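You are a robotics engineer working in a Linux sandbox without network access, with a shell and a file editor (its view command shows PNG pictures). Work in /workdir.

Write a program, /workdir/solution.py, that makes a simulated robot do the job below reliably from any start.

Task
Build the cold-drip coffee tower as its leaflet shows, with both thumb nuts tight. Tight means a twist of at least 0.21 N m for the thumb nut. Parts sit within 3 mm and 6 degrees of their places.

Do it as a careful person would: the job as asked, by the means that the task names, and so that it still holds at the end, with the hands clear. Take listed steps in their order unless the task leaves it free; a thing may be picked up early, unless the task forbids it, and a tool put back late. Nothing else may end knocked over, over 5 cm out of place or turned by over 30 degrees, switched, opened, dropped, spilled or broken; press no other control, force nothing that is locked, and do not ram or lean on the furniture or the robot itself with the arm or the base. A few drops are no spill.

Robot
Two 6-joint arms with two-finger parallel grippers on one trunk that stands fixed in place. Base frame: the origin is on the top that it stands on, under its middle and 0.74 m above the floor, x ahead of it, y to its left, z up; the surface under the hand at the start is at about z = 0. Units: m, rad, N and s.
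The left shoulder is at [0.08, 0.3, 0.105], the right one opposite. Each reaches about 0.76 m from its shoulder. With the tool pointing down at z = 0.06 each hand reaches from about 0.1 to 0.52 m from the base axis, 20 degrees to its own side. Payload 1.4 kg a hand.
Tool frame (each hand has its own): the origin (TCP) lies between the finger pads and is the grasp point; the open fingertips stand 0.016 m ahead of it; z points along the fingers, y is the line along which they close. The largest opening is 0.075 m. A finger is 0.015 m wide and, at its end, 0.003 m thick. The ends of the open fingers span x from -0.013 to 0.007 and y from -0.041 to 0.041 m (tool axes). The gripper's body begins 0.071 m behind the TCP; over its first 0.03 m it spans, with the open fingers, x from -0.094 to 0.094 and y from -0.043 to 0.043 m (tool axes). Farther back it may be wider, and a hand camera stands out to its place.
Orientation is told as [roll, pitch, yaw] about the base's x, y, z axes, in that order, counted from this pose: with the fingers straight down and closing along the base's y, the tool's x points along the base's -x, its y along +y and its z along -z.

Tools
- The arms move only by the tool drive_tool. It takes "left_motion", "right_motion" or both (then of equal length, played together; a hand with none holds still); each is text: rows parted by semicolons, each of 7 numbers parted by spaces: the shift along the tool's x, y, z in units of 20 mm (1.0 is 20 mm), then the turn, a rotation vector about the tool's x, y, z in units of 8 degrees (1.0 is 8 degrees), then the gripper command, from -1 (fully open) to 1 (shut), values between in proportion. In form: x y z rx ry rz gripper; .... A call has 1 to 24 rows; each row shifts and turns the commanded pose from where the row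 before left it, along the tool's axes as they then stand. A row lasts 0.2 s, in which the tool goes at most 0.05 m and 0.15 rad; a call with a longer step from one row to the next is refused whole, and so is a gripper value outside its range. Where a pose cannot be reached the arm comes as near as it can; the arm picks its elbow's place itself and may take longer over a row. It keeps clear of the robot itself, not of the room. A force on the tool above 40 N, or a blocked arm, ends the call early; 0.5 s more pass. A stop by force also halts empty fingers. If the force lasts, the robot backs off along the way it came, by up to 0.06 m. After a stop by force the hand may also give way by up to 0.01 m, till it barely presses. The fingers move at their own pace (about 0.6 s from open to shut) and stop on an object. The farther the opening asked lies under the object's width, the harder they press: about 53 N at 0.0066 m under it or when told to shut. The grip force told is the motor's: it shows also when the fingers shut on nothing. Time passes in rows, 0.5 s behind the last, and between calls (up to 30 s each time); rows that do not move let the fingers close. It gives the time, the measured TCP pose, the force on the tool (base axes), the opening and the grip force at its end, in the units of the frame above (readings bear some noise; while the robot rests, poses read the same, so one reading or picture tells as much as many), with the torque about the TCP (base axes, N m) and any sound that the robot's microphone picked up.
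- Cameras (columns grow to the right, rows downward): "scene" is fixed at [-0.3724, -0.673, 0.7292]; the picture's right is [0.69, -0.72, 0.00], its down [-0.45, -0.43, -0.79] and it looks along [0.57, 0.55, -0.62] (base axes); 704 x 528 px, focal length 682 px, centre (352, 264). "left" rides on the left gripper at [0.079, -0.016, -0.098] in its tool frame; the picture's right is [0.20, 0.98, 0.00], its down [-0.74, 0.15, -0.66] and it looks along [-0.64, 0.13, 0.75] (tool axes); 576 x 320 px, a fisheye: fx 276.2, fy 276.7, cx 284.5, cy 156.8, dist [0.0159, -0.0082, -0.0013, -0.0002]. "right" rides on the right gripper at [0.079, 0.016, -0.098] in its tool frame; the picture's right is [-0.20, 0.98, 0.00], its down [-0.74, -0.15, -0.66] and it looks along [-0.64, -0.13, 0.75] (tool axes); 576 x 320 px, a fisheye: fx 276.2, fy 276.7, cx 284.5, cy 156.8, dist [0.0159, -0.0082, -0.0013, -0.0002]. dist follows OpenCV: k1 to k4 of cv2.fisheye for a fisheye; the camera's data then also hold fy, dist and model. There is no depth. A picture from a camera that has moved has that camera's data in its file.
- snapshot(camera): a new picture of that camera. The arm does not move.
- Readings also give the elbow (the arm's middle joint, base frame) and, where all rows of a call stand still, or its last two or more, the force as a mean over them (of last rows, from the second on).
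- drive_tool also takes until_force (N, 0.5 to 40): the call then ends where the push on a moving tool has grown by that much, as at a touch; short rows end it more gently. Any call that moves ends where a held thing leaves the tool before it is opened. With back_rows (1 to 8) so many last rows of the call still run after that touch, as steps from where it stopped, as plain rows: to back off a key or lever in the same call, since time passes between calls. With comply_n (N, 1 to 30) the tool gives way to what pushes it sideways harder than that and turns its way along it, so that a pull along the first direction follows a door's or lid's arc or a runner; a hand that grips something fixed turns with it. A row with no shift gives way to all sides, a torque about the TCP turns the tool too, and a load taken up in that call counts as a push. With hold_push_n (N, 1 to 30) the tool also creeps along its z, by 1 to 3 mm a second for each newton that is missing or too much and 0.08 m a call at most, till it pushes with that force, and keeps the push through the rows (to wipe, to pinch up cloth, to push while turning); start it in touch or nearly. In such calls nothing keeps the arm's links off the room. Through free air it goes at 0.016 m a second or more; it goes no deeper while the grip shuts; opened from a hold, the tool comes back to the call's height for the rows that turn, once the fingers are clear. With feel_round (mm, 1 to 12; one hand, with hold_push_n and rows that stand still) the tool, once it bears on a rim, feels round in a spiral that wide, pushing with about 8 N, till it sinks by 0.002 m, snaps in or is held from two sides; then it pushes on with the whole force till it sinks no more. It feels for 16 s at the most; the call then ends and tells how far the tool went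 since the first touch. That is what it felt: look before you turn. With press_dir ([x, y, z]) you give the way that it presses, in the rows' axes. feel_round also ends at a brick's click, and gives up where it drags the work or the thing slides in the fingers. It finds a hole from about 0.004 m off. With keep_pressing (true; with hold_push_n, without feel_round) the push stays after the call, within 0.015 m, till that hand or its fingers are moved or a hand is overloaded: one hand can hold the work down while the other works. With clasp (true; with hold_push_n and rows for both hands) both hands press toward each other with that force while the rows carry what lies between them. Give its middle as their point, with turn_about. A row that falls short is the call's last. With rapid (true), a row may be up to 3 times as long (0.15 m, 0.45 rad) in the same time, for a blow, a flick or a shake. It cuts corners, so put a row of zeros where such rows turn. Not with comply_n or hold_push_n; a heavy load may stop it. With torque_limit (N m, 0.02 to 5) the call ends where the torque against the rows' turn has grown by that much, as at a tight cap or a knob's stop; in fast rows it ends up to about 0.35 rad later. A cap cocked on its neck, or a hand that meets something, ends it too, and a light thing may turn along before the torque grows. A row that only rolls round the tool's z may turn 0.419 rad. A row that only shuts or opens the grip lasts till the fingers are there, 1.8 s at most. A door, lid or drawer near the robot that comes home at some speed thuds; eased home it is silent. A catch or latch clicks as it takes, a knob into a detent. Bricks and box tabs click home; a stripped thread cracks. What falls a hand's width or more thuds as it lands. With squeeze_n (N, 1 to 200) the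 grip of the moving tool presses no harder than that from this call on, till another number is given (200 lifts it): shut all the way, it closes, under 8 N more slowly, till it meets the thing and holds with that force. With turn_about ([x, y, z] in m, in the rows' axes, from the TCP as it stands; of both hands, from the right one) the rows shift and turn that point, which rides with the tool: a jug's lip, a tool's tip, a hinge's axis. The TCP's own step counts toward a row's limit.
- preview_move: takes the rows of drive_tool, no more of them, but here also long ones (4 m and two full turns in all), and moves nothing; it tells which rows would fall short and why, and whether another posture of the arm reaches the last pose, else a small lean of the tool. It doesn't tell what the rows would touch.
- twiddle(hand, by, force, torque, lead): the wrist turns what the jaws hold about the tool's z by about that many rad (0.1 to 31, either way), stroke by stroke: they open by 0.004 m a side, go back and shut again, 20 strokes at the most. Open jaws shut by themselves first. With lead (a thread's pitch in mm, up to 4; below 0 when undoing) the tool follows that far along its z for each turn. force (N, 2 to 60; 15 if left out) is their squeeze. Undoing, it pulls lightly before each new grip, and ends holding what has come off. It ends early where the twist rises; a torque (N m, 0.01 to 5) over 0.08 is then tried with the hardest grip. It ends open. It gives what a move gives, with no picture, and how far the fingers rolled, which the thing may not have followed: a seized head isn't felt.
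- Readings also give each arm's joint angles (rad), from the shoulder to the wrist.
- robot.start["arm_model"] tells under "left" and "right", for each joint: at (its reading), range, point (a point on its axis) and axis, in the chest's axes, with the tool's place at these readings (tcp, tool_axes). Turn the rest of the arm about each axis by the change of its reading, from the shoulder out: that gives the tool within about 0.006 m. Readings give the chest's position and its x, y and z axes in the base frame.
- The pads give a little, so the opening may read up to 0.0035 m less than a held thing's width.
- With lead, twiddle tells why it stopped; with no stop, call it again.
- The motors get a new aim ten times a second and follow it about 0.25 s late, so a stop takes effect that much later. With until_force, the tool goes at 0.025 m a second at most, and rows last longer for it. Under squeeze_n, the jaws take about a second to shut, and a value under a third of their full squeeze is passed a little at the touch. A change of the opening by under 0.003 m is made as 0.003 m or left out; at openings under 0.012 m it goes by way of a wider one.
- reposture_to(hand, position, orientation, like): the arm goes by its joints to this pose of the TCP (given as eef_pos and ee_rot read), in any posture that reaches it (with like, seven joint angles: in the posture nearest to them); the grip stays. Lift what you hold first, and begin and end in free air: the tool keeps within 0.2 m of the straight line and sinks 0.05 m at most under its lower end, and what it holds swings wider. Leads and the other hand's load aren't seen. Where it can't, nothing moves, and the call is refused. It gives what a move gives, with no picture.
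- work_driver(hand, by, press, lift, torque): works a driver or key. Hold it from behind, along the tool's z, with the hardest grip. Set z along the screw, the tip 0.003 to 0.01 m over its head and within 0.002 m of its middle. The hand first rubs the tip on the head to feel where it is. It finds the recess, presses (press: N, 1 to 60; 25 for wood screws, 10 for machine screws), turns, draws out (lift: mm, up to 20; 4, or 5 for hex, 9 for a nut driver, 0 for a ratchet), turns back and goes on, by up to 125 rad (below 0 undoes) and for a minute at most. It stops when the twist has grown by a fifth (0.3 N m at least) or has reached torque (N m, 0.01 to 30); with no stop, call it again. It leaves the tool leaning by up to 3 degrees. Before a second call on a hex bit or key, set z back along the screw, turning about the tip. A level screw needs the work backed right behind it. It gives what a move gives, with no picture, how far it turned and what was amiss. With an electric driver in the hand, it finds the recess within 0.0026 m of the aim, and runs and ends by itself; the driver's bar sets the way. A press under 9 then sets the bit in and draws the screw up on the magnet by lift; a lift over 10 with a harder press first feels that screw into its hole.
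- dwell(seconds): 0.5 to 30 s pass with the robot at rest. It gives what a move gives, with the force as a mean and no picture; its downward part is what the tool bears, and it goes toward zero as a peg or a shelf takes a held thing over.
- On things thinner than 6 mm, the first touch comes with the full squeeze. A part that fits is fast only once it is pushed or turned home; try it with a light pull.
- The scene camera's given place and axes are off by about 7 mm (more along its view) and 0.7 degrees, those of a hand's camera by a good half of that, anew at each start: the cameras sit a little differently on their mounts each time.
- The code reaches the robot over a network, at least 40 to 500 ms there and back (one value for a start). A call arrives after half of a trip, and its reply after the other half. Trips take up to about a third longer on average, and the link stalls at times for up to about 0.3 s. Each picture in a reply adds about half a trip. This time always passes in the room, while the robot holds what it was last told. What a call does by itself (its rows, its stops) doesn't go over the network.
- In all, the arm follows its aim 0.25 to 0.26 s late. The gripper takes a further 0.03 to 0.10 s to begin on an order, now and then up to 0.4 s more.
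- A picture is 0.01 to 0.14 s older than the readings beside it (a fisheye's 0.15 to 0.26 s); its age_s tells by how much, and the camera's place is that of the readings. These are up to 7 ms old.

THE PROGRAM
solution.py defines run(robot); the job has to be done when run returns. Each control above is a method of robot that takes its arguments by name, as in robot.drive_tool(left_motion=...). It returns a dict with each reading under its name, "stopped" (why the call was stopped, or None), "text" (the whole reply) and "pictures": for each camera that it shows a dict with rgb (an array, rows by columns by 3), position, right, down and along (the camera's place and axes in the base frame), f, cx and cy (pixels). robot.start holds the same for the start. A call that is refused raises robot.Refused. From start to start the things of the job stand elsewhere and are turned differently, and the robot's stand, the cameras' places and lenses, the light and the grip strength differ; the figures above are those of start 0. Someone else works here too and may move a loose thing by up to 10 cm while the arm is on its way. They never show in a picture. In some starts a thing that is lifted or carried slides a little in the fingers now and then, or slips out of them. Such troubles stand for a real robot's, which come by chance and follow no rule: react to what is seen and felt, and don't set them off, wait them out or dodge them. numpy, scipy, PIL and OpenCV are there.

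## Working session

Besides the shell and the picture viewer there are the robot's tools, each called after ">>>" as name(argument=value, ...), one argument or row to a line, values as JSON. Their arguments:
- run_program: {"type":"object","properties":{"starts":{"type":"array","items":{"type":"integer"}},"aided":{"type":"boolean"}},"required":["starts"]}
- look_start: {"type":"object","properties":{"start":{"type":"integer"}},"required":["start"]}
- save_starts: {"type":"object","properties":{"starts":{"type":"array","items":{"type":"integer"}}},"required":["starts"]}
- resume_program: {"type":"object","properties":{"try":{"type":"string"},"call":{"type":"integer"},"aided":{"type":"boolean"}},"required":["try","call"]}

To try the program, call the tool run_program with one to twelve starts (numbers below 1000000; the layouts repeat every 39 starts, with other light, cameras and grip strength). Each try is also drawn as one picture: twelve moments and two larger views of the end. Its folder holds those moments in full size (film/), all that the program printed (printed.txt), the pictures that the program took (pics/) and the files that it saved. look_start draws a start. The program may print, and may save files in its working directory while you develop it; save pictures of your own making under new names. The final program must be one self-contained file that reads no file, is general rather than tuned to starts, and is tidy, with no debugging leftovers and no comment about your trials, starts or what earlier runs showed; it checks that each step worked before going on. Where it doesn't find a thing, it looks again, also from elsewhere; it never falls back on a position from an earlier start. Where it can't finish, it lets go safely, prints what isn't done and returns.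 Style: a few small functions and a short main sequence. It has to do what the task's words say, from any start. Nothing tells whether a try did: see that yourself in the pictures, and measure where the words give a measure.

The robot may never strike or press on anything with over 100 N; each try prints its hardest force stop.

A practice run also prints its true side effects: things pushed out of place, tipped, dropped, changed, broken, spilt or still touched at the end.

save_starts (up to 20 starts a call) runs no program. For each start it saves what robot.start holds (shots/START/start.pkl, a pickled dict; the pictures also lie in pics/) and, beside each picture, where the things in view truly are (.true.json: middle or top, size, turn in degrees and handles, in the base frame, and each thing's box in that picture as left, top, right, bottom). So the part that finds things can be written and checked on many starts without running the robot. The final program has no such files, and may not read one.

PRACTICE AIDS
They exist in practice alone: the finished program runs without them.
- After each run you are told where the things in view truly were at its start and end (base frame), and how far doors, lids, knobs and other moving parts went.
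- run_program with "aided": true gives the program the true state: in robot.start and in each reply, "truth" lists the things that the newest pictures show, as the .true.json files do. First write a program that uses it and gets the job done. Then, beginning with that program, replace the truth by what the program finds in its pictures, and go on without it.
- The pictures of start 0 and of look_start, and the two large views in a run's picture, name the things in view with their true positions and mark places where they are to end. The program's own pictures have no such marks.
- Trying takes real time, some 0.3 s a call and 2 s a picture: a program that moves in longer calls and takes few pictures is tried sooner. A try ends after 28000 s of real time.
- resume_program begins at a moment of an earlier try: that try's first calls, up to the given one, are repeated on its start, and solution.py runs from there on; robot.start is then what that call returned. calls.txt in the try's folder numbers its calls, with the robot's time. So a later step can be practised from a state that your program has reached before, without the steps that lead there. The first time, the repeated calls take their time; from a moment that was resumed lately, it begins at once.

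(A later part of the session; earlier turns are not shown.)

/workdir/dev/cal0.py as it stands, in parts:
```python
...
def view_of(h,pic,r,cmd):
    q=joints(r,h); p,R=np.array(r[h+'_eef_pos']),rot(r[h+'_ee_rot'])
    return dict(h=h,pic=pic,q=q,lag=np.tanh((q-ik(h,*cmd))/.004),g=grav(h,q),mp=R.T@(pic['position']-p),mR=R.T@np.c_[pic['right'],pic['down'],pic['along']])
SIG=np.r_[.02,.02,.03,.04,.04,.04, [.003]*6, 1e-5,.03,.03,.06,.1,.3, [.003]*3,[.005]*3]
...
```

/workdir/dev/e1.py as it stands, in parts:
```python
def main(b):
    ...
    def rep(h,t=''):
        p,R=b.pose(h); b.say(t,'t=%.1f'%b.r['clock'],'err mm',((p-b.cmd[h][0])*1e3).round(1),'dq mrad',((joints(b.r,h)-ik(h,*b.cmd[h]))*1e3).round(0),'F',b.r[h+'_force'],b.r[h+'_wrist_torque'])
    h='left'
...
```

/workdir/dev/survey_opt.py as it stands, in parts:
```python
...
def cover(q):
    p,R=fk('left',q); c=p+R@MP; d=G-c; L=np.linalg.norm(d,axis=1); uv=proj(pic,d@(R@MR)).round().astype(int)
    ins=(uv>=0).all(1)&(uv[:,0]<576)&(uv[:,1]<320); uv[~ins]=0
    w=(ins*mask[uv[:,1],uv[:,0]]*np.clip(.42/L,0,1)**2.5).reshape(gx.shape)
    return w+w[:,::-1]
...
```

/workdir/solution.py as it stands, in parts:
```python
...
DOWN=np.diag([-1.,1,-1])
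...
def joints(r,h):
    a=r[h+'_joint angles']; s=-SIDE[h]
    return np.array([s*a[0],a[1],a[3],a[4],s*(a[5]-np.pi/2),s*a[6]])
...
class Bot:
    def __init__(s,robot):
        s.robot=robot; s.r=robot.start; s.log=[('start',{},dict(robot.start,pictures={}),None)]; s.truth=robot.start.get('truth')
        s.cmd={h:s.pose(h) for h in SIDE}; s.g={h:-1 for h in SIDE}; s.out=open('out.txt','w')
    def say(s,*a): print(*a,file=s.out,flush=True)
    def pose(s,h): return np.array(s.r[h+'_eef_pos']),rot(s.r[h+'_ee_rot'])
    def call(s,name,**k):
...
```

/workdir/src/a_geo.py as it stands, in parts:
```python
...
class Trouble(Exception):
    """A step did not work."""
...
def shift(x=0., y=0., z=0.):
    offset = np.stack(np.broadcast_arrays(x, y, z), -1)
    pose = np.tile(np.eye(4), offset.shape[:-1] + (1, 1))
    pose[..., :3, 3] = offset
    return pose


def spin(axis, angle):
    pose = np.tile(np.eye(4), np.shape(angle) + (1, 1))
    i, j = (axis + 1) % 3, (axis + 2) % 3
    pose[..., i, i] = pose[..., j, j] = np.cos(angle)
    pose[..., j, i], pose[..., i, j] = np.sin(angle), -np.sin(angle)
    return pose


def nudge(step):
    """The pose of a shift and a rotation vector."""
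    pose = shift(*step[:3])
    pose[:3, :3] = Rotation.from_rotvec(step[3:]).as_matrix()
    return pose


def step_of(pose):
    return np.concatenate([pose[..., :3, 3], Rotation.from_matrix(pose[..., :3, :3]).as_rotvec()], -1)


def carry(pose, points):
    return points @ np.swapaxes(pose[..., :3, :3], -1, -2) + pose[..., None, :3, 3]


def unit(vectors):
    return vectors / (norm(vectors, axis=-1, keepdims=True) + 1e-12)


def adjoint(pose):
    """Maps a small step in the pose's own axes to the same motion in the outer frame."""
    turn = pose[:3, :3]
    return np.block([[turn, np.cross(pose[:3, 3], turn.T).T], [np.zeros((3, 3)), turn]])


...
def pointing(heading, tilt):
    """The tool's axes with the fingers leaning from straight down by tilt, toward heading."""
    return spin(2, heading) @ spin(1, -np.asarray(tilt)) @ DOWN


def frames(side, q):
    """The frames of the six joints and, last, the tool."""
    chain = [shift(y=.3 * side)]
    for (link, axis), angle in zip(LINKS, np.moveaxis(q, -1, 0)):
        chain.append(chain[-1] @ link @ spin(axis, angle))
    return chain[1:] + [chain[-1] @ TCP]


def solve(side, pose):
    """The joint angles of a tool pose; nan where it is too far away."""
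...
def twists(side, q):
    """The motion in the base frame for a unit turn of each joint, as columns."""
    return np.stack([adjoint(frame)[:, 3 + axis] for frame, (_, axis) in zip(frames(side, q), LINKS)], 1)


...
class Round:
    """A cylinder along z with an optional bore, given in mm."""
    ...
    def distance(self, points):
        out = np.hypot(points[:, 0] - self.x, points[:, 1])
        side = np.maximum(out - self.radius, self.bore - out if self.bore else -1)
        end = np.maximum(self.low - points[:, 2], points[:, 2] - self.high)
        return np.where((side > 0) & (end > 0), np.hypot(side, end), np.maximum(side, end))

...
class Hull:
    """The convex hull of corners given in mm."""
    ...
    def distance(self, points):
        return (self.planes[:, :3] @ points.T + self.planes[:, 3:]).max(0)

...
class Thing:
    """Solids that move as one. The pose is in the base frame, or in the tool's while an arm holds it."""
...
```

View /tmp/m.png

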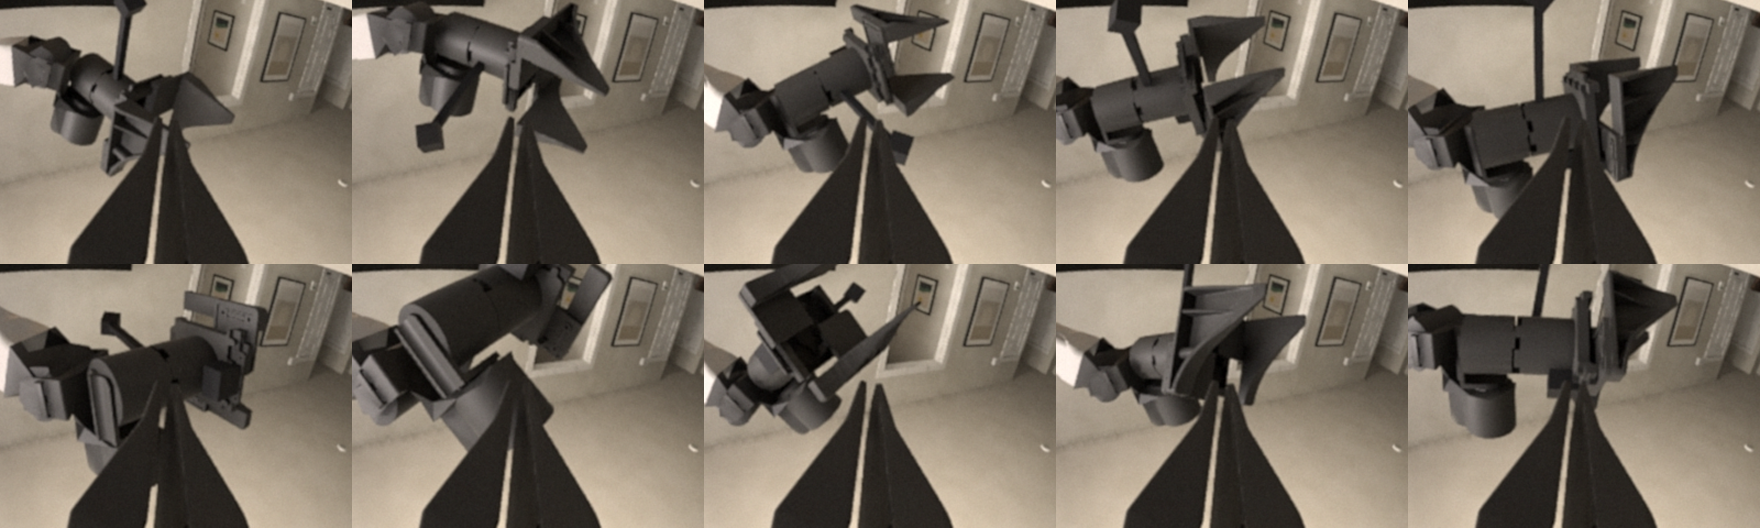

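```bash
cd /workdir/src; cat > b_shapes.py <<'E'


# Each thing has its origin under its middle, and z along its axis.
SHAPES = {
    'board': [box('blue', (-165, 165), (-430, 430), (0, 10))],
    'base': [box('wood', (-100, 100), (-55, 55), (0, 20)), Round('brass', 34, 20, 24, 30),
             Round('brass', 4, 20, 219, x=-75), Round('brass', 4, 20, 219, x=75)],
    'carafe': [Round('glass', 29, 0, 66)],
    'tube': [Round('black', 9, 0, 80, 5)],
    'shelf': [Round('wood', 36, 0, 10, 22), box('wood', (-90, -33), (-14, 14), (0, 10)), box('wood', (33, 90), (-14, 14), (0, 10))],
    'grounds': [Round('glass', 26, 0, 54)],
    'strainer': [Round('steel', 22, 0, 46)],
    'flask': [Round('glass', 29, 0, 79)],
    'lid': [Round('wood', 29, 0, 30)],
    'nut': [Round('brass', 14, 0, 14)],
    'leaflet': [box('paper', (-97, 97), (-210, 210), (0, 265))],
    'mast': [Round('dark', 65, 0, 900)],
}


def finger(side, opening):
    """The tip and the root of a finger, from cuts across it: z, least x and thickness."""
    cuts = [(16, -9, 3), (-22, -40, 13), (-60, -94, 27)]
    return [Hull('dark', [(x, side * (opening / MM / 2 + y), z) for z, back, thick in pair
                          for x in (7, back) for y in (0, thick)]) for pair in zip(cuts, cuts[1:])]


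def hand(side, opening):
    """The solids of a gripper in its tool frame."""
    eye = -18 * side
    stalk = [(x, y + dy, z + dz) for x, y, z in ((-15, 0, -125), (88, eye, -113)) for dy in (-6, 6) for dz in (-6, 6)]
    return finger(1, opening) + finger(-1, opening) + [
        box('dark', (-96, 9), (-43, 43), (-88, -60)), box('dark', (-97, -17), (-28, 28), (-112, -88)),
        Round('dark', 31, -200, -88, x=-44), Hull('dark', stalk),
        box('dark', (76, 102), (eye - 13, eye + 13), (-124, -98))]


# The links as rods: the joint frame that carries them, their ends and their radius.
LIMBS = [(1, (0, 0, 0), (0, 0, .264), .045), (2, (0, 0, 0), (-.06, 0, .05), .045),
         (2, (-.06, 0, .05), (-.06, 0, .245), .04), (3, (0, 0, 0), (-.05, 0, .07), .04),
         (3, (-.065, 0, .074), (0, 0, .074), .035)]
E
cat > c_arm.py <<'E'


# ---------------------------------------------------------------- the arms

OPEN = .075
DRAG = np.array([8, 11, 18, 16, 15, 15]) * 1e-3
# How far an arm may truly be from its readings: joint offsets, backlash, sag, a slowly changing
# rest, and the camera's shift and turn on its mount.
SPREAD = np.r_[.02, .02, .03, .04, .04, .04, [.003] * 6, 1e-5, .03, .03, .06, .1, .3,
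               [.001] * 6, [.003] * 3, [.005] * 3]
WOBBLE, MOUNT = slice(18, 24), slice(24, 30)


class Arm:
    """One arm: its readings, its last command, and what is known of its friction and errors."""

    def __init__(self, name, start):
        self.name, self.side = name, SIDES[name]
        self.errors, self.held, self.opening, self.aim = np.zeros(len(SPREAD)), None, OPEN, None
        self.leads = np.array([-DRAG, DRAG])
        self.read(start)
        picture = start['pictures'][name]
        camera = shift(*picture['position'])
        camera[:3, :3] = Rotation.from_matrix(np.c_[picture['right'], picture['down'], picture['along']]).as_matrix()
        self.mount = inv(self.pose) @ camera

    def read(self, reply):
        told = shift(*reply[self.name + '_eef_pos'])
        told[:3, :3] = Rotation.from_euler('xyz', reply[self.name + '_ee_rot']).as_matrix()
        self.reading = solve(self.side, told @ DOWN)
        self.aim = self.reading if self.aim is None else self.aim
        self.width = reply[self.name + '_gripper_width']
        self.torque = np.array(reply[self.name + '_wrist_torque'])
        self.correct()

    def error_map(self, q, lead):
        """The joints' errors for a unit of each of the arm's error terms."""
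        motion = twists(self.side, q)
        centre = carry(frames(self.side, q)[-1], np.array([[-.04, 0, -.1]]))[0]
        weight = -(motion[2] + np.cross(motion[3:].T, centre)[:, 2])
        return np.hstack([np.eye(6), np.diag(-np.tanh(lead / .004)), np.diag(weight), np.eye(6)])

    def correct(self):
        """Works out the true joint angles and tool pose from the readings."""
        self.map = self.error_map(self.reading, self.aim - self.reading)
        self.q = self.reading + self.map @ self.errors[:WOBBLE.stop]
        self.pose = frames(self.side, self.q)[-1]

    @property
    def camera(self):
        """The camera's pose in the tool frame."""
        return self.mount @ nudge(self.errors[MOUNT])

    def slack(self, q):
        """How far true joint angles are inside their ranges; -1 where there are none."""
        q = q - self.errors[:6]
        return np.nan_to_num(np.minimum(q - LOW, HIGH - q).min(-1), nan=-1)

    def aims(self, path):
        """The commands that take the joints along a true path in spite of their friction."""
        lead, last, out = self.aim - self.reading, self.q, []
        for q in path:
            lead = np.clip(lead + 10 * (q - last), *self.leads)
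            out.append(np.clip(q + lead - self.error_map(q, lead) @ self.errors[:WOBBLE.stop], LOW + .003, HIGH - .003))
            last = q
        return out

    def learn(self, way):
        """Takes the friction that the last free move showed into the next ones."""
        lead = self.aim - self.reading
        for row, sign in enumerate((-1, 1)):
            moved = (way * sign > .008) & (abs(lead - sign * DRAG) < .025)
            self.leads[row, moved] += .8 * (lead - self.leads[row])[moved]

    def rows(self, aims):
        """The text of drive_tool for these commands, which become the arm's last."""
        poses = frames(self.side, np.array([self.aim] + list(aims)))[-1]
        steps = step_of(inv(poses[:-1]) @ poses[1:]) / np.repeat([.02, 8 * DEG], 3)
        self.aim = aims[-1]
        return '; '.join(' '.join('%.6f' % value for value in [*step, 1 - 2 * self.opening / OPEN]) for step in steps)

    def things(self):
        """The arm's links and gripper as things in the way."""
        chain, out = frames(self.side, self.q), [Thing('hand', self.pose, hand(self.side, self.width))]
        for joint, a, b, radius in LIMBS:
            pose = shift(*a)
            pose[:3, :3] = Rotation.align_vectors([np.subtract(b, a)], [[0, 0, 1]])[0].as_matrix()
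            length = norm(np.subtract(b, a)) / MM
            out.append(Thing('link', chain[joint] @ pose, [Round('dark', radius / MM, -25, length + 25)]))
        return out


def paced(side, path, pace=1.):
    """Samples a dense joint path at the rate of rows, easing in and out."""
    poses = frames(side, path)[-1]
    steps = step_of(inv(poses[:-1]) @ poses[1:])
    cost = np.max([norm(steps[:, :3], axis=1) / .04, norm(steps[:, 3:], axis=1) / .11,
                   abs(np.diff(path, axis=0)).max(1) / .16], 0)
    along = np.r_[0, np.cumsum(cost / pace + 1e-9)]
    beat = np.arange(int(along[-1]) + 4)
    speed = np.minimum(np.minimum((beat + 1) / 3, ((len(beat) - beat) / 4) ** 2), 1)
    marks = np.cumsum(speed) / speed.sum() * along[-1]
    return np.stack([np.interp(marks, along, joint) for joint in path.T], 1)


def between(a, b, gap=.03):
    return np.linspace(a, b, 2 + int(abs(b - a).max() / gap))


def straight(arm, start, end, gap=.004):
    """The joint path of a straight move of the tool."""
    step = step_of(inv(start) @ end)
    count = 2 + int(max(norm(step[:3]), .1 * norm(step[3:])) / gap)
    return solve(arm.side, np.array([start @ nudge(step * part) for part in np.linspace(0, 1, count)]))


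# ---------------------------------------------------------------- keeping clear

class Space:
    """Tells how far an arm, with a given opening and load, stays from everything else."""
    FAR = .03

    def __init__(self, arm, things, opening, load=()):
        self.arm = arm
        self.solids = []
        for thing in things:
            for solid in thing.solids:
                points = carry(thing.pose, solid.points)
                self.solids.append((solid, inv(thing.pose), points.min(0) - self.FAR, points.max(0) + self.FAR))
        points = np.vstack([solid.points for solid in hand(arm.side, opening)] + list(load))
        self.points = points[np.unique((points / .004).round(), axis=0, return_index=True)[1]]
        self.balls = [(joint, np.linspace(a, b, 2 + int(norm(np.subtract(b, a)) / .03)), radius)
                      for joint, a, b, radius in LIMBS]

    def room(self, points, radius=0.):
        """The least distance of each set of points from the things."""
        flat = points.reshape(-1, 3)
        columns, least = flat.T.copy(), np.minimum(flat[:, 2], self.FAR + radius)
        lowest, highest = columns.min(1) - radius, columns.max(1) + radius
        for solid, into, low, high in self.solids:
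            if (lowest < high).all() and (highest > low).all():
                near = np.flatnonzero(((columns > low[:, None] - radius) & (columns < high[:, None] + radius)).all(0))
                least[near] = np.minimum(least[near], solid.distance(carry(into, flat[near])))
        return least.reshape(points.shape[:-1]).min(-1) - radius

    def __call__(self, q):
        q = np.reshape(q, (-1, 6))
        out = np.full(len(q), -1.)
        able = np.flatnonzero(self.arm.slack(q) > .015)
        for part in (able[i:i + 40] for i in range(0, len(able), 40)):
            chain = frames(self.arm.side, q[part])
            points = carry(chain[-1], self.points)
            links = [self.room(carry(chain[joint], centres), radius) for joint, centres, radius in self.balls]
            x, y, z = np.moveaxis(carry(inv(chain[1]), points[:, ::5]), -1, 0)
            own = np.sqrt(x ** 2 + y ** 2 + (z - np.clip(z, -.02, .27)) ** 2).min(1) - .06
            foot = np.sqrt(((points[:, ::5] - [.06, .3 * self.arm.side, .04]) ** 2).sum(-1)).min(1) - .075
            out[part] = np.min([self.room(points), own, foot] + links, 0)
        return out


def route(space, start, goal, rng):
    """Corners of a clear joint path, by growing a tree from either end."""
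    ends = np.array([start, goal])
    rooms = space(ends)

    def clear(a, b):
        path = between(a, b, .025)
        away = abs(path[:, None] - ends).max(-1)
        need = np.minimum((np.minimum(rooms, .004) - .001 + .06 * away).min(1), .016)
        return all((space(path[i::4]) >= need[i::4]).all() for i in range(min(4, len(path))))

    def branch(tree, q):
        node = min(tree, key=lambda node: norm(node[-1] - q))
        return node + [q] if clear(node[-1], q) else None

    trees = [[[start]], [[goal]]]
    path = [start, goal] if clear(start, goal) else None
    for attempt in range(1500):
        if path:
            break
        grown, other = trees[attempt % 2], trees[1 - attempt % 2]
        node = grown[rng.integers(len(grown))][-1]
        lifted = solve(space.arm.side, shift(*rng.normal([0, 0, .07], .04)) @ frames(space.arm.side, node)[-1])
        q = lifted if attempt % 3 == 0 else node + rng.normal([0, -.2, -.2, 0, 0, 0], .3) * rng.uniform(.2, 1.5)
        limb = space(q)[0] > .005 and branch(grown, q)
        if limb:
            grown.append(limb)
            rest = branch(other, q)
            path = rest and (limb + rest[-2::-1])[::1 - 2 * (attempt % 2)]
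    if not path:
        raise Trouble('no clear way for the %s arm' % space.arm.name)
    corners = [0]
    while corners[-1] < len(path) - 1:
        corners.append(next(j for j in range(len(path) - 1, 0, -1) if j == corners[-1] + 1 or clear(path[corners[-1]], path[j])))
    return [path[i] for i in corners]
E
cat > d_see.py <<'E'


# ---------------------------------------------------------------- pictures

class View:
    """A hand camera's picture, with the state of the robot when it was taken."""

    def __init__(self, arm, picture, arms):
        self.arm, self.rgb = arm, picture['rgb']
        self.focal, self.centre = np.array([picture['f'], picture['fy']]), np.array([picture['cx'], picture['cy']])
        self.lens = np.r_[picture['dist'][::-1], 1]
        self.joints = {each: (each.reading, each.map) for each in arms}
        self.width = arm.width
        self.noise = np.zeros(6)

    def tool(self, arm):
        """An arm's tool pose, and its motion for a unit of each of the arm's joint error terms."""
        reading, error_map = self.joints[arm]
        q = reading + error_map @ arm.errors[:WOBBLE.stop] + self.noise * (arm is self.arm)
        return frames(arm.side, q)[-1], twists(arm.side, q) @ error_map

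    def locate(self):
        """Sets the camera's pose, and gives its motion for a unit of each of the arm's error terms."""
        tool, motion = self.tool(self.arm)
        self.pose = tool @ self.arm.camera
        return np.hstack([motion, adjoint(self.pose)])

    def pixels(self, points):
        """Where points of the base frame lie in the picture."""
        points = (points - self.pose[:3, 3]) @ self.pose[:3, :3]
        out = np.hypot(points[:, 0], points[:, 1]) + 1e-12
        angle = np.minimum(np.arctan2(out, points[:, 2]), 1.5)
        return points[:, :2] * (angle * np.polyval(self.lens, angle ** 2) / out)[:, None] * self.focal + self.centre

    def rays(self, pixels):
        """The lines of sight of pixels, in the camera's axes."""
        flat = (pixels - self.centre) / self.focal
        angle = out = norm(flat, axis=1) + 1e-12
        for _ in range(4):
            angle = out / np.polyval(self.lens, angle ** 2)
        return np.c_[flat * (np.sin(angle) / out)[:, None], np.cos(angle)]

    def own_hand(self):
        """The pixels that the camera's own fingers and palm cover."""
        mask = np.zeros(self.rgb.shape[:2], np.uint8)
        for solid in hand(self.arm.side, self.width)[:5]:
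            spots = self.pixels(carry(self.pose @ inv(self.arm.camera), solid.points))
            cv2.fillConvexPoly(mask, cv2.convexHull(spots.round().astype(np.int32)), 1)
        return mask


def matches(views):
    """Features seen in two pictures: the pictures' numbers and the two lines of sight."""
    sift = cv2.SIFT_create(1200, contrastThreshold=.012, enable_precise_upscale=True)
    features, pairs = [], []
    for view in views:
        free = np.uint8(cv2.dilate(view.own_hand(), np.ones((25, 25))) == 0)
        free[:, :30] = free[:, -35:] = 0
        spots, marks = sift.detectAndCompute(cv2.cvtColor(view.rgb, cv2.COLOR_RGB2GRAY), free)
        features.append((view.rays(np.array([spot.pt for spot in spots])), np.sqrt(marks / marks.sum(1)[:, None])))
    for i, (rays, marks) in enumerate(features):
        for j, (other_rays, other_marks) in enumerate(features[:i]):
            gaps = 2 - 2 * marks @ other_marks.T
            best, two = gaps.argmin(1), np.partition(gaps, 1, axis=1)
            good = (two[:, 0] < .55 * two[:, 1]) & (gaps.argmin(0)[best] == np.arange(len(best)))
            if good.sum() >= 8:
                pairs.append(np.c_[np.tile([i, j], (good.sum(), 1)), rays[good], other_rays[best[good]]])
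    return np.vstack(pairs)


def calibrate(arms, views):
    """Sets the arms' errors so that the lines of sight of matched features meet; gives their covariance."""
    for view in views:
        view.locate()
    pairs = matches(views)
    first, second = pairs[:, :2].T.astype(int)
    size, columns = len(SPREAD), (pairs[:, :2, None].astype(int) * 6 + np.arange(6)).ravel()
    spread = np.r_[SPREAD, SPREAD, np.tile(SPREAD[WOBBLE], len(views))]
    state = np.zeros(len(spread))
    for turn in range(22):
        motion = np.zeros((len(views), 6, len(state)))
        for i, view in enumerate(views):
            own = view.locate()
            motion[i, :, arms.index(view.arm) * size:][:, :size] = own
            motion[i, :, 2 * size + 6 * i:][:, :6] = own[:, WOBBLE]
        poses = np.array([view.pose for view in views])
        a, b = [(poses[index, :3, :3] @ rays[..., None])[..., 0] for index, rays in ((first, pairs[:, 2:5]), (second, pairs[:, 5:]))]
        from_a, from_b = poses[first, :3, 3], poses[second, :3, 3]
        across_a, across_b = np.cross(from_b - from_a, a), np.cross(b, from_b - from_a)
        scale = norm(np.c_[across_a, across_b], axis=1)
        miss = (across_a * b).sum(1) / scale
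        pull = np.cross(a, b) - (miss / scale)[:, None] * (np.cross(a, across_a) + np.cross(across_b, b))
        slope = np.c_[-pull, np.cross(a, across_b) - np.cross(from_a, pull), pull, np.cross(b, across_a) + np.cross(from_b, pull)]
        width = max(.0015, .05 * .75 ** turn)
        weight = 1 / (1 + (miss / width) ** 2) / width
        slope = sparse.csr_matrix(((slope * (weight / scale)[:, None]).ravel(), columns, np.arange(len(miss) + 1) * 12),
                                  (len(miss), 6 * len(views)))
        motion = motion.reshape(-1, len(state))
        information = motion.T @ (slope.T @ slope).toarray() @ motion + np.diag(spread ** -2)
        state -= np.linalg.solve(information, motion.T @ (slope.T @ (miss * weight)) + state / spread ** 2)
        for arm, errors in zip(arms, state[:2 * size].reshape(2, -1)):
            arm.errors = errors.copy()
        for view, noise in zip(views, state[2 * size:].reshape(-1, 6)):
            view.noise = noise
    for arm in arms:
        arm.correct()
    for view in views:
        view.locate()
    return inv(information)[:2 * size, :2 * size]
E
cat > f_rig.py <<'E'


# ---------------------------------------------------------------- the robot

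# Joint angles of the left arm, mirrored for the right, from which the cameras cover the table.
SURVEY = np.array([
    [0, -.09, 1.25, 1.36, 0, 0], [-.6, -.3, 1.45, 1.35, -.1, -.8], [-.73, -.66, 1.79, 1.21, -.36, -1.61],
    [-.09, -.31, 1.66, 1.24, .46, -1.9], [.55, -.85, 1.98, 1.3, .57, -1.9], [1.18, -.52, 1.82, 1.4, .63, -1.9],
    [.7, -.23, 1.48, 1.47, .83, -1.9], [.7, -.45, 1.5, 1.4, .35, .1], [1.03, -.25, 1.47, 1.21, .2, 1.9],
    [.15, .11, 1.41, 1.47, -.77, 1.78], [-.06, -.61, 1.83, 1.27, -.7, 1.86], [-.89, -.71, 1.95, 1.43, -.69, 1.9],
    [-.99, -.33, 1.66, 1.47, -.61, 1.9], [-.47, -.27, 1.45, 1.35, -.07, .97]])


def mirrored(arm, q):
    return q * [arm.side, 1, 1, 1, arm.side, arm.side]


class Rig:
    """The robot and what it knows of the things around it."""

    def __init__(self, robot):
        self.robot, self.rng = robot, np.random.default_rng(0)
        self.arms = [Arm(name, robot.start) for name in SIDES]
        self.things = []
        self.fixed = [Thing('mast', spin(1, -.2))]

    def other(self, arm):
        return self.arms[arm is self.arms[0]]

    def call(self, control, **arguments):
        reply = getattr(self.robot, control)(**arguments)
        for arm in self.arms:
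            arm.read(reply)
        return reply

    def drive(self, aims, **options):
        """Plays commands, given for each arm that moves."""
        length = max(map(len, aims.values()))
        for i in range(0, length, 24):
            rows = {arm.name + '_motion': arm.rows((list(each) + [each[-1]] * (length - len(each)))[i:i + 24])
                    for arm, each in aims.items()}
            reply = self.call('drive_tool', **rows, **options)
            if reply['stopped'] or any('out of reach' in key for key in reply):
                raise Trouble('the arm was stopped')

    def follow(self, arm, path, pace=1., free=True):
        """Takes an arm along a dense joint path."""
        path = paced(arm.side, path, pace)
        self.drive({arm: arm.aims([*path, path[-1]])})
        if free:
            arm.learn(path[-1] - path[max(-5, -len(path))])

    def space(self, arm, opening=None, skip=()):
        things = [thing for thing in self.things if thing not in skip and thing is not arm.held]
        load = [carry(arm.held.local, arm.held.points)] if arm.held else []
        return Space(arm, things + self.fixed + self.other(arm).things(), arm.width if opening is None else opening, load)

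    def travel(self, arm, goal, pace=1.):
        corners = route(self.space(arm), arm.q, goal, self.rng)
        for a, b in zip(corners, corners[1:]):
            self.follow(arm, between(a, b), pace)

    def grip(self, arm, opening, **options):
        arm.opening = opening
        self.drive({arm: [arm.aim]}, **options)

    def snap(self, arm):
        return View(arm, self.robot.snapshot(camera=arm.name)['pictures'][arm.name], self.arms)

    def survey(self):
        """Raises both hands and takes pictures from all round."""
        views = []
        for q in [None, *SURVEY]:
            goals = {arm: arm.q - [0, 0, .65, 0, 0, 0] if q is None else mirrored(arm, q) for arm in self.arms}
            paths = {arm: paced(arm.side, between(arm.q, goal)) for arm, goal in goals.items()}
            self.drive({arm: arm.aims([*path, path[-1]]) for arm, path in paths.items()})
            for arm in self.arms:
                arm.opening = .004
                if q is not None:
                    views.append(self.snap(arm))
        return views
E
cat > ../dev/log.py <<'E'


import pickle, time, traceback, json, os
class Logged:
    """dev only: logs every call and keeps the pictures"""
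    def __init__(s,robot):
        s.robot=robot; s.start=robot.start; s.Refused=robot.Refused; s.truth=robot.start.get('truth'); s.t0=time.time()
        s.log=[('start',{},dict(robot.start,pictures={c:dict(p,rgb=None) for c,p in robot.start['pictures'].items()}),None)]; s.out=open('out.txt','w'); s.clock=0
        for c,p in robot.start['pictures'].items(): cv2.imwrite('s_%s.png'%c,p['rgb'][...,::-1])
    def say(s,*a): print('[%d t=%.0f r=%.0f]'%(len(s.log)-1,s.clock,time.time()-s.t0),*a,file=s.out,flush=True)
    def __getattr__(s,name):
        def call(**k):
            r=getattr(s.robot,name)(**k); s.truth=r.get('truth',s.truth); s.clock=r.get('clock',s.clock)
            for c,p in r.get('pictures',{}).items(): cv2.imwrite('v%04d.png'%len(s.log),p['rgb'][...,::-1])
            s.log.append((name,k,dict(r,pictures={c:dict(p,rgb=None) for c,p in r.get('pictures',{}).items()}),None))
            ex=[l for l in r['text'].split('\n') if l and not l.startswith(('left_','right_','chest','clock','taken','left joints allow','right joints allow','head pan'))]
            if ex: s.say('   #',name,ex)
            return r
        return call
    def save(s): pickle.dump(s.log,open('log.pkl','wb'))
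KINDS={'tower base':'base','coffee carafe':'carafe','spacer tube':'tube','tower shelf':'shelf','grounds cylinder':'grounds','coffee strainer':'strainer','water flask':'flask','flask lid':'lid','thumb nut':'nut','blue work board':'board','coffee tower leaflet':'leaflet'}
def true_things(truth):
    out=[]
    for t in truth:
        k=KINDS[t['name']]; yaw=t['yaw']*DEG+(np.pi/2 if k in('board','leaflet') else 0)
        out.append(Thing(k,shift(*t['centre'])@spin(2,yaw)@shift(z=-t['size'][2]/2))); out[-1].truth=t
    return out
def run(robot):
    global say, L
    np.set_printoptions(precision=4,suppress=True,linewidth=200)
    L=Logged(robot); say=L.say
    try: main(L)
    except Exception: say(traceback.format_exc())
    L.save()
E
cat > ../dev/x1.py <<'E'
def settle_test(rig,arm,q):
    goal=frames(arm.side,q)[-1]; e=lambda:((arm.pose-goal)[:3,3]/MM).round(1)
    out=[e()]
    way=np.sign(rig.rng.normal(size=6))
    for n in range(3):
        rig.follow(arm,between(arm.q,q-way*.02)); rig.follow(arm,between(arm.q,q),.3); out.append(e())
    say('settle',*out,((arm.q-q)/MM).round(1),(arm.leads/MM).round().tolist())
def main(robot):
    rig=Rig(robot); views=rig.survey(); calibrate(rig.arms,views); say('cal',[a.errors for a in rig.arms])
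    rig.things=true_things(robot.start['truth'])
    b=[t for t in rig.things if t.kind=='board'][0]; b.local[2,3]=0
    rig.fixed.append(Thing('block',b.local,[box('dark',(-165,165),(-430,430),(0,32))]))
    for a in rig.arms: rig.travel(a,mirrored(a,SURVEY[7]))
    done=set(); rng=rig.rng; n=0
    for t in sorted(rig.things,key=lambda t:t.pose[1,3]):
        if t.kind in done or t.kind in('board',): continue
        done.add(t.kind); arm=rig.arms[int(t.pose[1,3]<0)]; c=np.array(t.truth['centre']); spots=[(c,e) for e in(0,20,45,80)]
        if t.kind=='base': spots=[(carry(t.pose,np.array([p]))[0],e) for p,e in(([0,0,.02],35),([0,0,.02],70),([.075,0,.2],5),([.075,0,.21],45),([.075,0,.03],35))]
        if t.kind=='leaflet': spots=[(c+[0,dy,dz],20) for dy in(-.1,.1) for dz in(-.05,.05)]
        o=rig.other(arm); rig.travel(o,mirrored(o,SURVEY[7]))
        space=rig.space(arm); allt=rig.things
        for c,el in spots:
            N=3000; head=rng.uniform(-2,2,N)*(.1 if t.kind=='leaflet' else 1); tilt=rng.uniform(-.7,1.1,N); R=pointing(head,tilt)@spin(0,rng.normal(0,.15,N))
            d=unit(np.c_[rng.uniform(-.7,.7,N),rng.uniform(-.4,-.05,N),np.ones(N)]); d[:,1]=np.where(abs(d[:,0])>.45,d[:,1]+.25,np.minimum(d[:,1],-.3)); d=unit(d)
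            dist=rng.uniform(.08,.24,N); loc=carry(arm.camera,d*dist[:,None]); T=shift(*c)@R@shift(*(-loc.T)); q=solve(arm.side,T)
            eye=(T@arm.camera)[:,:3,3]; e=np.degrees(np.arcsin(unit(eye-c)[:,2])); cost=abs(e-el)/15+dist/.03+np.where(arm.slack(q)>.05,0,1e3)
            for i in np.argsort(cost)[:600]:
                if cost[i]>100 or space(q[i])[0]<.014: continue
                line=np.linspace(eye[i],c,30)[:-2]
                if min(u.distance(line).min() for u in allt if u is not t and u.kind!='board')<.015: continue
                try: rig.travel(arm,q[i])
                except Trouble as x: say(x); continue
                n+=1
                if n%4==0: settle_test(rig,arm,q[i])
                rig.snap(arm); say(t.kind,el,round(e[i]),dist[i].round(3),((arm.pose-T[i])[:3,3]/MM).round(1)); break
    pickle.dump([a.errors for a in rig.arms],open('errors.pkl','wb'))
E
cat > ../mk.sh <<'E'
#!/bin/sh
# mk.sh [experiment] : builds solution.py
cd /workdir
if [ -n "$1" ]; then cat src/[a-y]_*.py dev/log.py dev/$1.py > solution.py; else cat src/[a-z]_*.py > solution.py; fi
E
chmod +x ../mk.sh; cd ..; ./mk.sh x1
cat > dev/fake.py <<'E'
# kinematic stand-in for the robot, to test programs offline
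import pickle,json,numpy as np
from scipy.spatial.transform import Rotation
class Fake:
    class Refused(Exception): pass
    def __init__(s,S,start):
        s.S=S; s.start=dict(start); s.r={k:v for k,v in start.items() if k!='pictures'}; s.r['clock']=0; s.T={}; s.rows=0
        for h in('left','right'):
            T=S.shift(*start[h+'_eef_pos']); T[:3,:3]=Rotation.from_euler('xyz',start[h+'_ee_rot']).as_matrix(); s.T[h]=T@S.DOWN
        s.q={h:S.solve(S.SIDES[h],s.T[h]) for h in s.T}
    def drive_tool(s,**k):
        S=s.S
        for h in s.T:
            if h+'_motion' not in k: continue
            rows=np.array([r.split() for r in k[h+'_motion'].split(';')],float); assert len(rows)<=24
            for r in rows:
                st=r[:6]*np.repeat([.02,8*S.DEG],3)
                if S.norm(st[:3])>.05 or S.norm(st[3:])>.15: print('ROW TOO LONG',S.norm(st[:3]),S.norm(st[3:]))
                s.T[h]=s.T[h]@S.nudge(st); a=S.solve(S.SIDES[h],s.T[h]); s.q[h]=np.clip(s.q[h],a-S.DRAG,a+S.DRAG)
            T=S.frames(S.SIDES[h],s.q[h])[-1]
            s.r[h+'_eef_pos']=T[:3,3].tolist(); s.r[h+'_ee_rot']=Rotation.from_matrix((T@S.DOWN)[:3,:3]).as_euler('xyz').tolist(); s.r[h+'_gripper_width']=(1-rows[-1,6])/2*.075
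        s.r['clock']+=.2*len(rows)+.7
        return dict(s.r,stopped=None,text='')
    def snapshot(s,camera): s.r['clock']+=.4; return dict(pictures={camera:s.start['pictures'][camera]},text='',stopped=None)
E
mkdir -p /tmp/w; cd /tmp/w; cat > t.py <<'E'
import sys; sys.path[:0]=['/workdir','/workdir/dev']
import solution as S, view, pickle
from fake import Fake
st=pickle.load(open('/workdir/shots/35/start.pkl','rb')); st['truth']=pickle.load(open('/workdir/runs/007_start35/log.pkl','rb'))[0][2]['truth']
S.calibrate=lambda *a:None
S.run(Fake(S,st))
E
time python t.py; cut -c1-220 out.txt
```

```text
ROW TOO LONG 0.04153153214923331 0.15624315670853092
[44 t=59 r=1] cal [array([0., 0., 0., 0., 0., 0., 0., 0., 0., 0., 0., 0., 0., 0., 0., 0., 0., 0., 0., 0., 0., 0., 0., 0., 0., 0., 0., 0., 0., 0.]), array([0., 0., 0., 0., 0., 0., 0., 0., 0., 0., 0., 0., 0., 0., 0., 0., 0
[49 t=75 r=2] flask 0 10 0.132 [-0. -0. -0.]
[51 t=77 r=2] flask 20 15 0.129 [0. 0. 0.]
[54 t=82 r=3] flask 45 43 0.141 [-0.  0. -0.]
[63 t=104 r=4] settle [ 0. -0. -0.] [ 0. -0.  0.] [ 0. -0.  0.] [0. 0. 0.] [ 0. -0.  0. -0. -0.  0.] [[-8.0, -11.0, -18.0, -16.0, -15.0, -15.0], [8.0, 11.0, 18.0, 16.0, 15.0, 15.0]]
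[64 t=104 r=4] flask 80 87 0.132 [0. 0. 0.]
[68 t=115 r=5] tube 0 0 0.159 [-0. -0. -0.]
[70 t=118 r=7] tube 20 18 0.14 [ 0. -0.  0.]
[73 t=127 r=8] tube 45 44 0.122 [ 0. -0. -0.]
[81 t=143 r=10] settle [ 0. -0.  0.] [0. 0. 0.] [0. 0. 0.] [ 0.  0. -0.] [ 0. -0.  0. -0.  0.  0.] [[-8.0, -11.0, -18.0, -16.0, -15.0, -15.0], [8.0, 11.0, 18.0, 16.0, 15.0, 15.0]]
[82 t=143 r=10] tube 80 79 0.13 [ 0.  0. -0.]
[86 t=153 r=11] lid 0 26 0.09 [-0. -0. -0.]
[89 t=158 r=11] lid 20 26 0.096 [-0.  0. -0.]
[91 t=161 r=11] lid 45 44 0.09 [ 0. -0. -0.]
[99 t=178 r=12] settle [ 0. -0.  0.] [-0.  0.  0.] [-0. -0.  0.] [-0.  0. -0.] [ 0. -0.  0. -0.  0. -0.] [[-8.0, -11.0, -18.0, -16.0, -15.0, -15.0], [8.0, 11.0, 18.0, 16.0, 15.0, 15.0]]
[100 t=178 r=12] lid 80 75 0.128 [-0.  0. -0.]
[104 t=188 r=13] nut 0 12 0.151 [-0. -0. -0.]
[109 t=203 r=14] nut 20 28 0.098 [ 0.  0. -0.]
[111 t=208 r=17] nut 80 77 0.159 [0. 0. 0.]
[122 t=231 r=19] settle [ 0.  0. -0.] [ 0. -0. -0.] [-0. -0. -0.] [-0. -0.  0.] [-0. -0.  0. -0. -0. -0.] [[-8.0, -11.0, -18.0, -16.0, -15.0, -15.0], [8.0, 11.0, 18.0, 16.0, 15.0, 15.0]]
[123 t=231 r=19] base 35 31 0.133 [-0. -0.  0.]
[127 t=242 r=21] base 70 68 0.145 [ 0. -0.  0.]
[130 t=250 r=22] base 5 5 0.083 [ 0. -0. -0.]
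[133 t=257 r=22] base 45 45 0.082 [0. 0. 0.]
[141 t=276 r=24] settle [ 0. -0. -0.] [ 0. -0. -0.] [ 0. -0. -0.] [ 0. -0.  0.] [-0.  0. -0.  0. -0.  0.] [[-8.0, -11.0, -18.0, -16.0, -15.0, -15.0], [8.0, 11.0, 18.0, 16.0, 15.0, 15.0]]
[142 t=276 r=24] base 35 30 0.147 [ 0. -0.  0.]
[145 t=285 r=25] carafe 0 13 0.134 [-0.  0. -0.]
[147 t=288 r=26] carafe 20 20 0.162 [-0.1  0.1 -0.2]
[150 t=294 r=26] carafe 45 43 0.149 [-0.  0.  0.]
[159 t=313 r=27] settle [0. 0. 0.] [0. 0. 0.] [0. 0. 0.] [-0. -0. -0.] [-0.  0. -0.  0. -0.  0.] [[-8.0, -11.0, -18.0, -16.0, -15.0, -15.0], [8.0, 11.0, 18.0, 16.0, 15.0, 15.0]]
[160 t=313 r=27] carafe 80 74 0.151 [-0. -0. -0.]
[164 t=322 r=29] shelf 0 24 0.126 [ 0. -0. -0.]
[167 t=327 r=32] shelf 20 19 0.162 [-0. -0. -0.]
[170 t=333 r=33] shelf 45 41 0.139 [-0. -0.  0.]
[179 t=353 r=34] settle [ 0. -0.  0.] [0. 0. 0.] [ 0. -0.  0.] [ 0.  0. -0.] [-0.  0. -0.  0. -0. -0.] [[-8.0, -11.0, -18.0, -16.0, -15.0, -15.0], [8.0, 11.0, 18.0, 16.0, 15.0, 15.0]]
[180 t=353 r=34] shelf 80 76 0.16 [ 0.  0. -0.]
[186 t=367 r=41] strainer 0 20 0.118 [ 0. -0. -0.]
[189 t=373 r=41] strainer 20 27 0.112 [0. 0. 0.]
[192 t=380 r=43] strainer 45 25 0.115 [-0.  0. -0.]
[200 t=399 r=44] settle [0. 0. 0.] [0. 0. 0.] [ 0. -0.  0.] [ 0. -0.  0.] [-0. -0. -0.  0.  0. -0.] [[-8.0, -11.0, -18.0, -16.0, -15.0, -15.0], [8.0, 11.0, 18.0, 16.0, 15.0, 15.0]]
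[201 t=399 r=44] strainer 80 79 0.155 [ 0. -0.  0.]
[206 t=413 r=45] grounds 0 28 0.095 [-0. -0.  0.]
[211 t=429 r=45] grounds 20 22 0.125 [0. 0. 0.]
[215 t=437 r=46] grounds 45 50 0.106 [ 0. -0.  0.]
[223 t=457 r=46] settle [-0. -0.  0.] [-0. -0. -0.] [-0. -0. -0.] [-0. -0. -0.] [-0.  0.  0.  0.  0.  0.] [[-8.0, -11.0, -18.0, -16.0, -15.0, -15.0], [8.0, 11.0, 18.0, 16.0, 15.0, 15.0]]
[224 t=457 r=46] grounds 80 71 0.108 [-0. -0. -0.]
real	0m48.649s
user	0m33.837s
sys	0m0.324s
```

```bash
cd /workdir; python - <<'E'
p='src/c_arm.py'; s=open(p).read()
s=s.replace('''        lead, last, out = self.aim - self.reading, self.q, []
        for q in path:
            lead = np.clip(lead + 10 * (q - last), *self.leads)
            out.append(np.clip(q + lead - self.error_map(q, lead) @ self.errors[:WOBBLE.stop], LOW + .003, HIGH - .003))
            last = q
        return out
''','''        lead, last, out = self.aim - self.reading, self.q, [self.aim]
        for q in path:
            lead, last = np.clip(lead + 10 * (q - last), *self.leads), q
            aim = np.clip(q + lead - self.error_map(q, lead) @ self.errors[:WOBBLE.stop], LOW + .003, HIGH - .003)
            step = step_of(inv(frames(self.side, out[-1])[-1]) @ frames(self.side, aim)[-1])
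            out.extend(np.linspace(out[-1], aim, 2 + int(max(norm(step[:3]) / .048, norm(step[3:]) / .145)))[1:])
        return out[1:]
''')
open(p,'w').write(s)
E
./mk.sh x1; cd /tmp/w; python t.py; tail -3 out.txt | cut -c1-200
```

```text
[215 t=437 r=46] grounds 45 50 0.106 [ 0. -0.  0.]
[223 t=457 r=46] settle [-0. -0.  0.] [-0. -0. -0.] [-0. -0. -0.] [-0. -0. -0.] [-0.  0.  0.  0.  0.  0.] [[-8.0, -11.0, -18.0, -16.0, -15.0, -15.0], [8.0, 11.0, 18.0, 16.0, 15.0, 15.0]]
[224 t=457 r=46] grounds 80 71 0.108 [-0. -0. -0.]
```

>>> run_program(
  starts=[35,0],
  aided=true,
)

```text
start 35: the program ran to its end; ended at 486 s after 219 calls; force stops 0; side effects: none; picture: runs/009_start35/film.png
truly, at the start (base frame, m): tower base middle [0.294, -0.113, 0.12], turned -90.0 degrees; coffee carafe middle [0.402, 0.022, 0.043], turned 79.0 degrees; spacer tube middle [0.228, -0.283, 0.05], turned -90.0 degrees; spacer tube middle [0.293, -0.283, 0.05], turned -90.0 degrees; spacer tube middle [0.228, -0.343, 0.05], turned -90.0 degrees; spacer tube middle [0.293, -0.343, 0.05], turned -90.0 degrees; tower shelf middle [0.216, 0.147, 0.015], turned -90.0 degrees; tower shelf middle [0.316, 0.146, 0.015], turned -90.0 degrees; grounds cylinder middle [0.267, 0.288, 0.037], turned 97.0 degrees; coffee strainer middle [0.427, 0.209, 0.033], turned -171.0 degrees; water flask middle [0.418, -0.441, 0.05], turned 109.0 degrees; flask lid middle [0.482, -0.248, 0.025], turned 88.0 degrees; thumb nut middle [0.173, -0.167, 0.017], turned 170.0 degrees; thumb nut middle [0.415, -0.166, 0.017], turned 152.0 degrees; blue work board middle [0.329, -0.114, 0.016], turned -90.0 degrees; coffee tower leaflet middle [0.603, 0.17, 0.133], turned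 -90.0 degrees
truly, at the end (base frame, m): tower base middle [0.294, -0.113, 0.12], turned -90.0 degrees; coffee carafe middle [0.402, 0.022, 0.043], turned 79.0 degrees; spacer tube middle [0.228, -0.283, 0.05], turned -90.0 degrees; spacer tube middle [0.293, -0.283, 0.05], turned -90.0 degrees; spacer tube middle [0.228, -0.343, 0.05], turned -90.0 degrees; spacer tube middle [0.293, -0.343, 0.05], turned -90.0 degrees; tower shelf middle [0.216, 0.147, 0.015], turned -90.0 degrees; tower shelf middle [0.316, 0.146, 0.015], turned -90.0 degrees; grounds cylinder middle [0.267, 0.288, 0.037], turned 97.0 degrees; coffee strainer middle [0.427, 0.209, 0.033], turned -171.0 degrees; water flask middle [0.418, -0.441, 0.05], turned 109.0 degrees; flask lid middle [0.482, -0.248, 0.025], turned 88.0 degrees; thumb nut middle [0.173, -0.167, 0.017], turned 170.0 degrees; thumb nut middle [0.415, -0.166, 0.017], turned 152.0 degrees; coffee tower leaflet middle [0.603, 0.17, 0.133], turned -90.0 degrees; blue work board middle [0.329, -0.114, 0.016], turned -90.0 degrees

start 0: the program ran to its end; ended at 419 s after 195 calls; force stops 0; side effects: none; picture: runs/009_start0/film.png
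truly, at the start (base frame, m): tower base middle [0.348, -0.119, 0.12], turned -98.0 degrees; coffee carafe middle [0.433, 0.224, 0.043], turned 56.0 degrees; spacer tube middle [0.223, -0.311, 0.05], turned -90.0 degrees; spacer tube middle [0.288, -0.311, 0.05], turned -90.0 degrees; spacer tube middle [0.223, -0.371, 0.05], turned -90.0 degrees; spacer tube middle [0.288, -0.371, 0.05], turned -90.0 degrees; tower shelf middle [0.161, 0.088, 0.015], turned 65.0 degrees; tower shelf middle [0.305, 0.119, 0.015], turned -90.0 degrees; grounds cylinder middle [0.19, -0.133, 0.037], turned 173.0 degrees; coffee strainer middle [0.245, 0.249, 0.033], turned 80.0 degrees; water flask middle [0.475, -0.162, 0.05], turned -31.0 degrees; flask lid middle [0.367, -0.435, 0.025], turned -104.0 degrees; thumb nut middle [0.165, -0.503, 0.017], turned -111.0 degrees; thumb nut middle [0.393, -0.266, 0.017], turned 155.0 degrees; blue work board middle [0.322, -0.141, 0.016], turned -90.0 degrees; coffee tower leaflet middle [0.603, 0.17, 0.133], turned -90.0 degrees
truly, at the end (base frame, m): tower base middle [0.348, -0.119, 0.12], turned -98.0 degrees; spacer tube middle [0.223, -0.311, 0.05], turned -90.0 degrees; spacer tube middle [0.288, -0.311, 0.05], turned -90.0 degrees; spacer tube middle [0.223, -0.371, 0.05], turned -90.0 degrees; spacer tube middle [0.288, -0.371, 0.05], turned -90.0 degrees; tower shelf middle [0.161, 0.088, 0.015], turned 65.0 degrees; tower shelf middle [0.305, 0.119, 0.015], turned -90.0 degrees; coffee strainer middle [0.245, 0.249, 0.033], turned 80.0 degrees; water flask middle [0.475, -0.162, 0.05], turned -31.0 degrees; flask lid middle [0.367, -0.435, 0.025], turned -104.0 degrees; thumb nut middle [0.165, -0.503, 0.017], turned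 -111.0 degrees; thumb nut middle [0.393, -0.266, 0.017], turned 155.0 degrees; blue work board middle [0.322, -0.141, 0.016], turned -90.0 degrees
```

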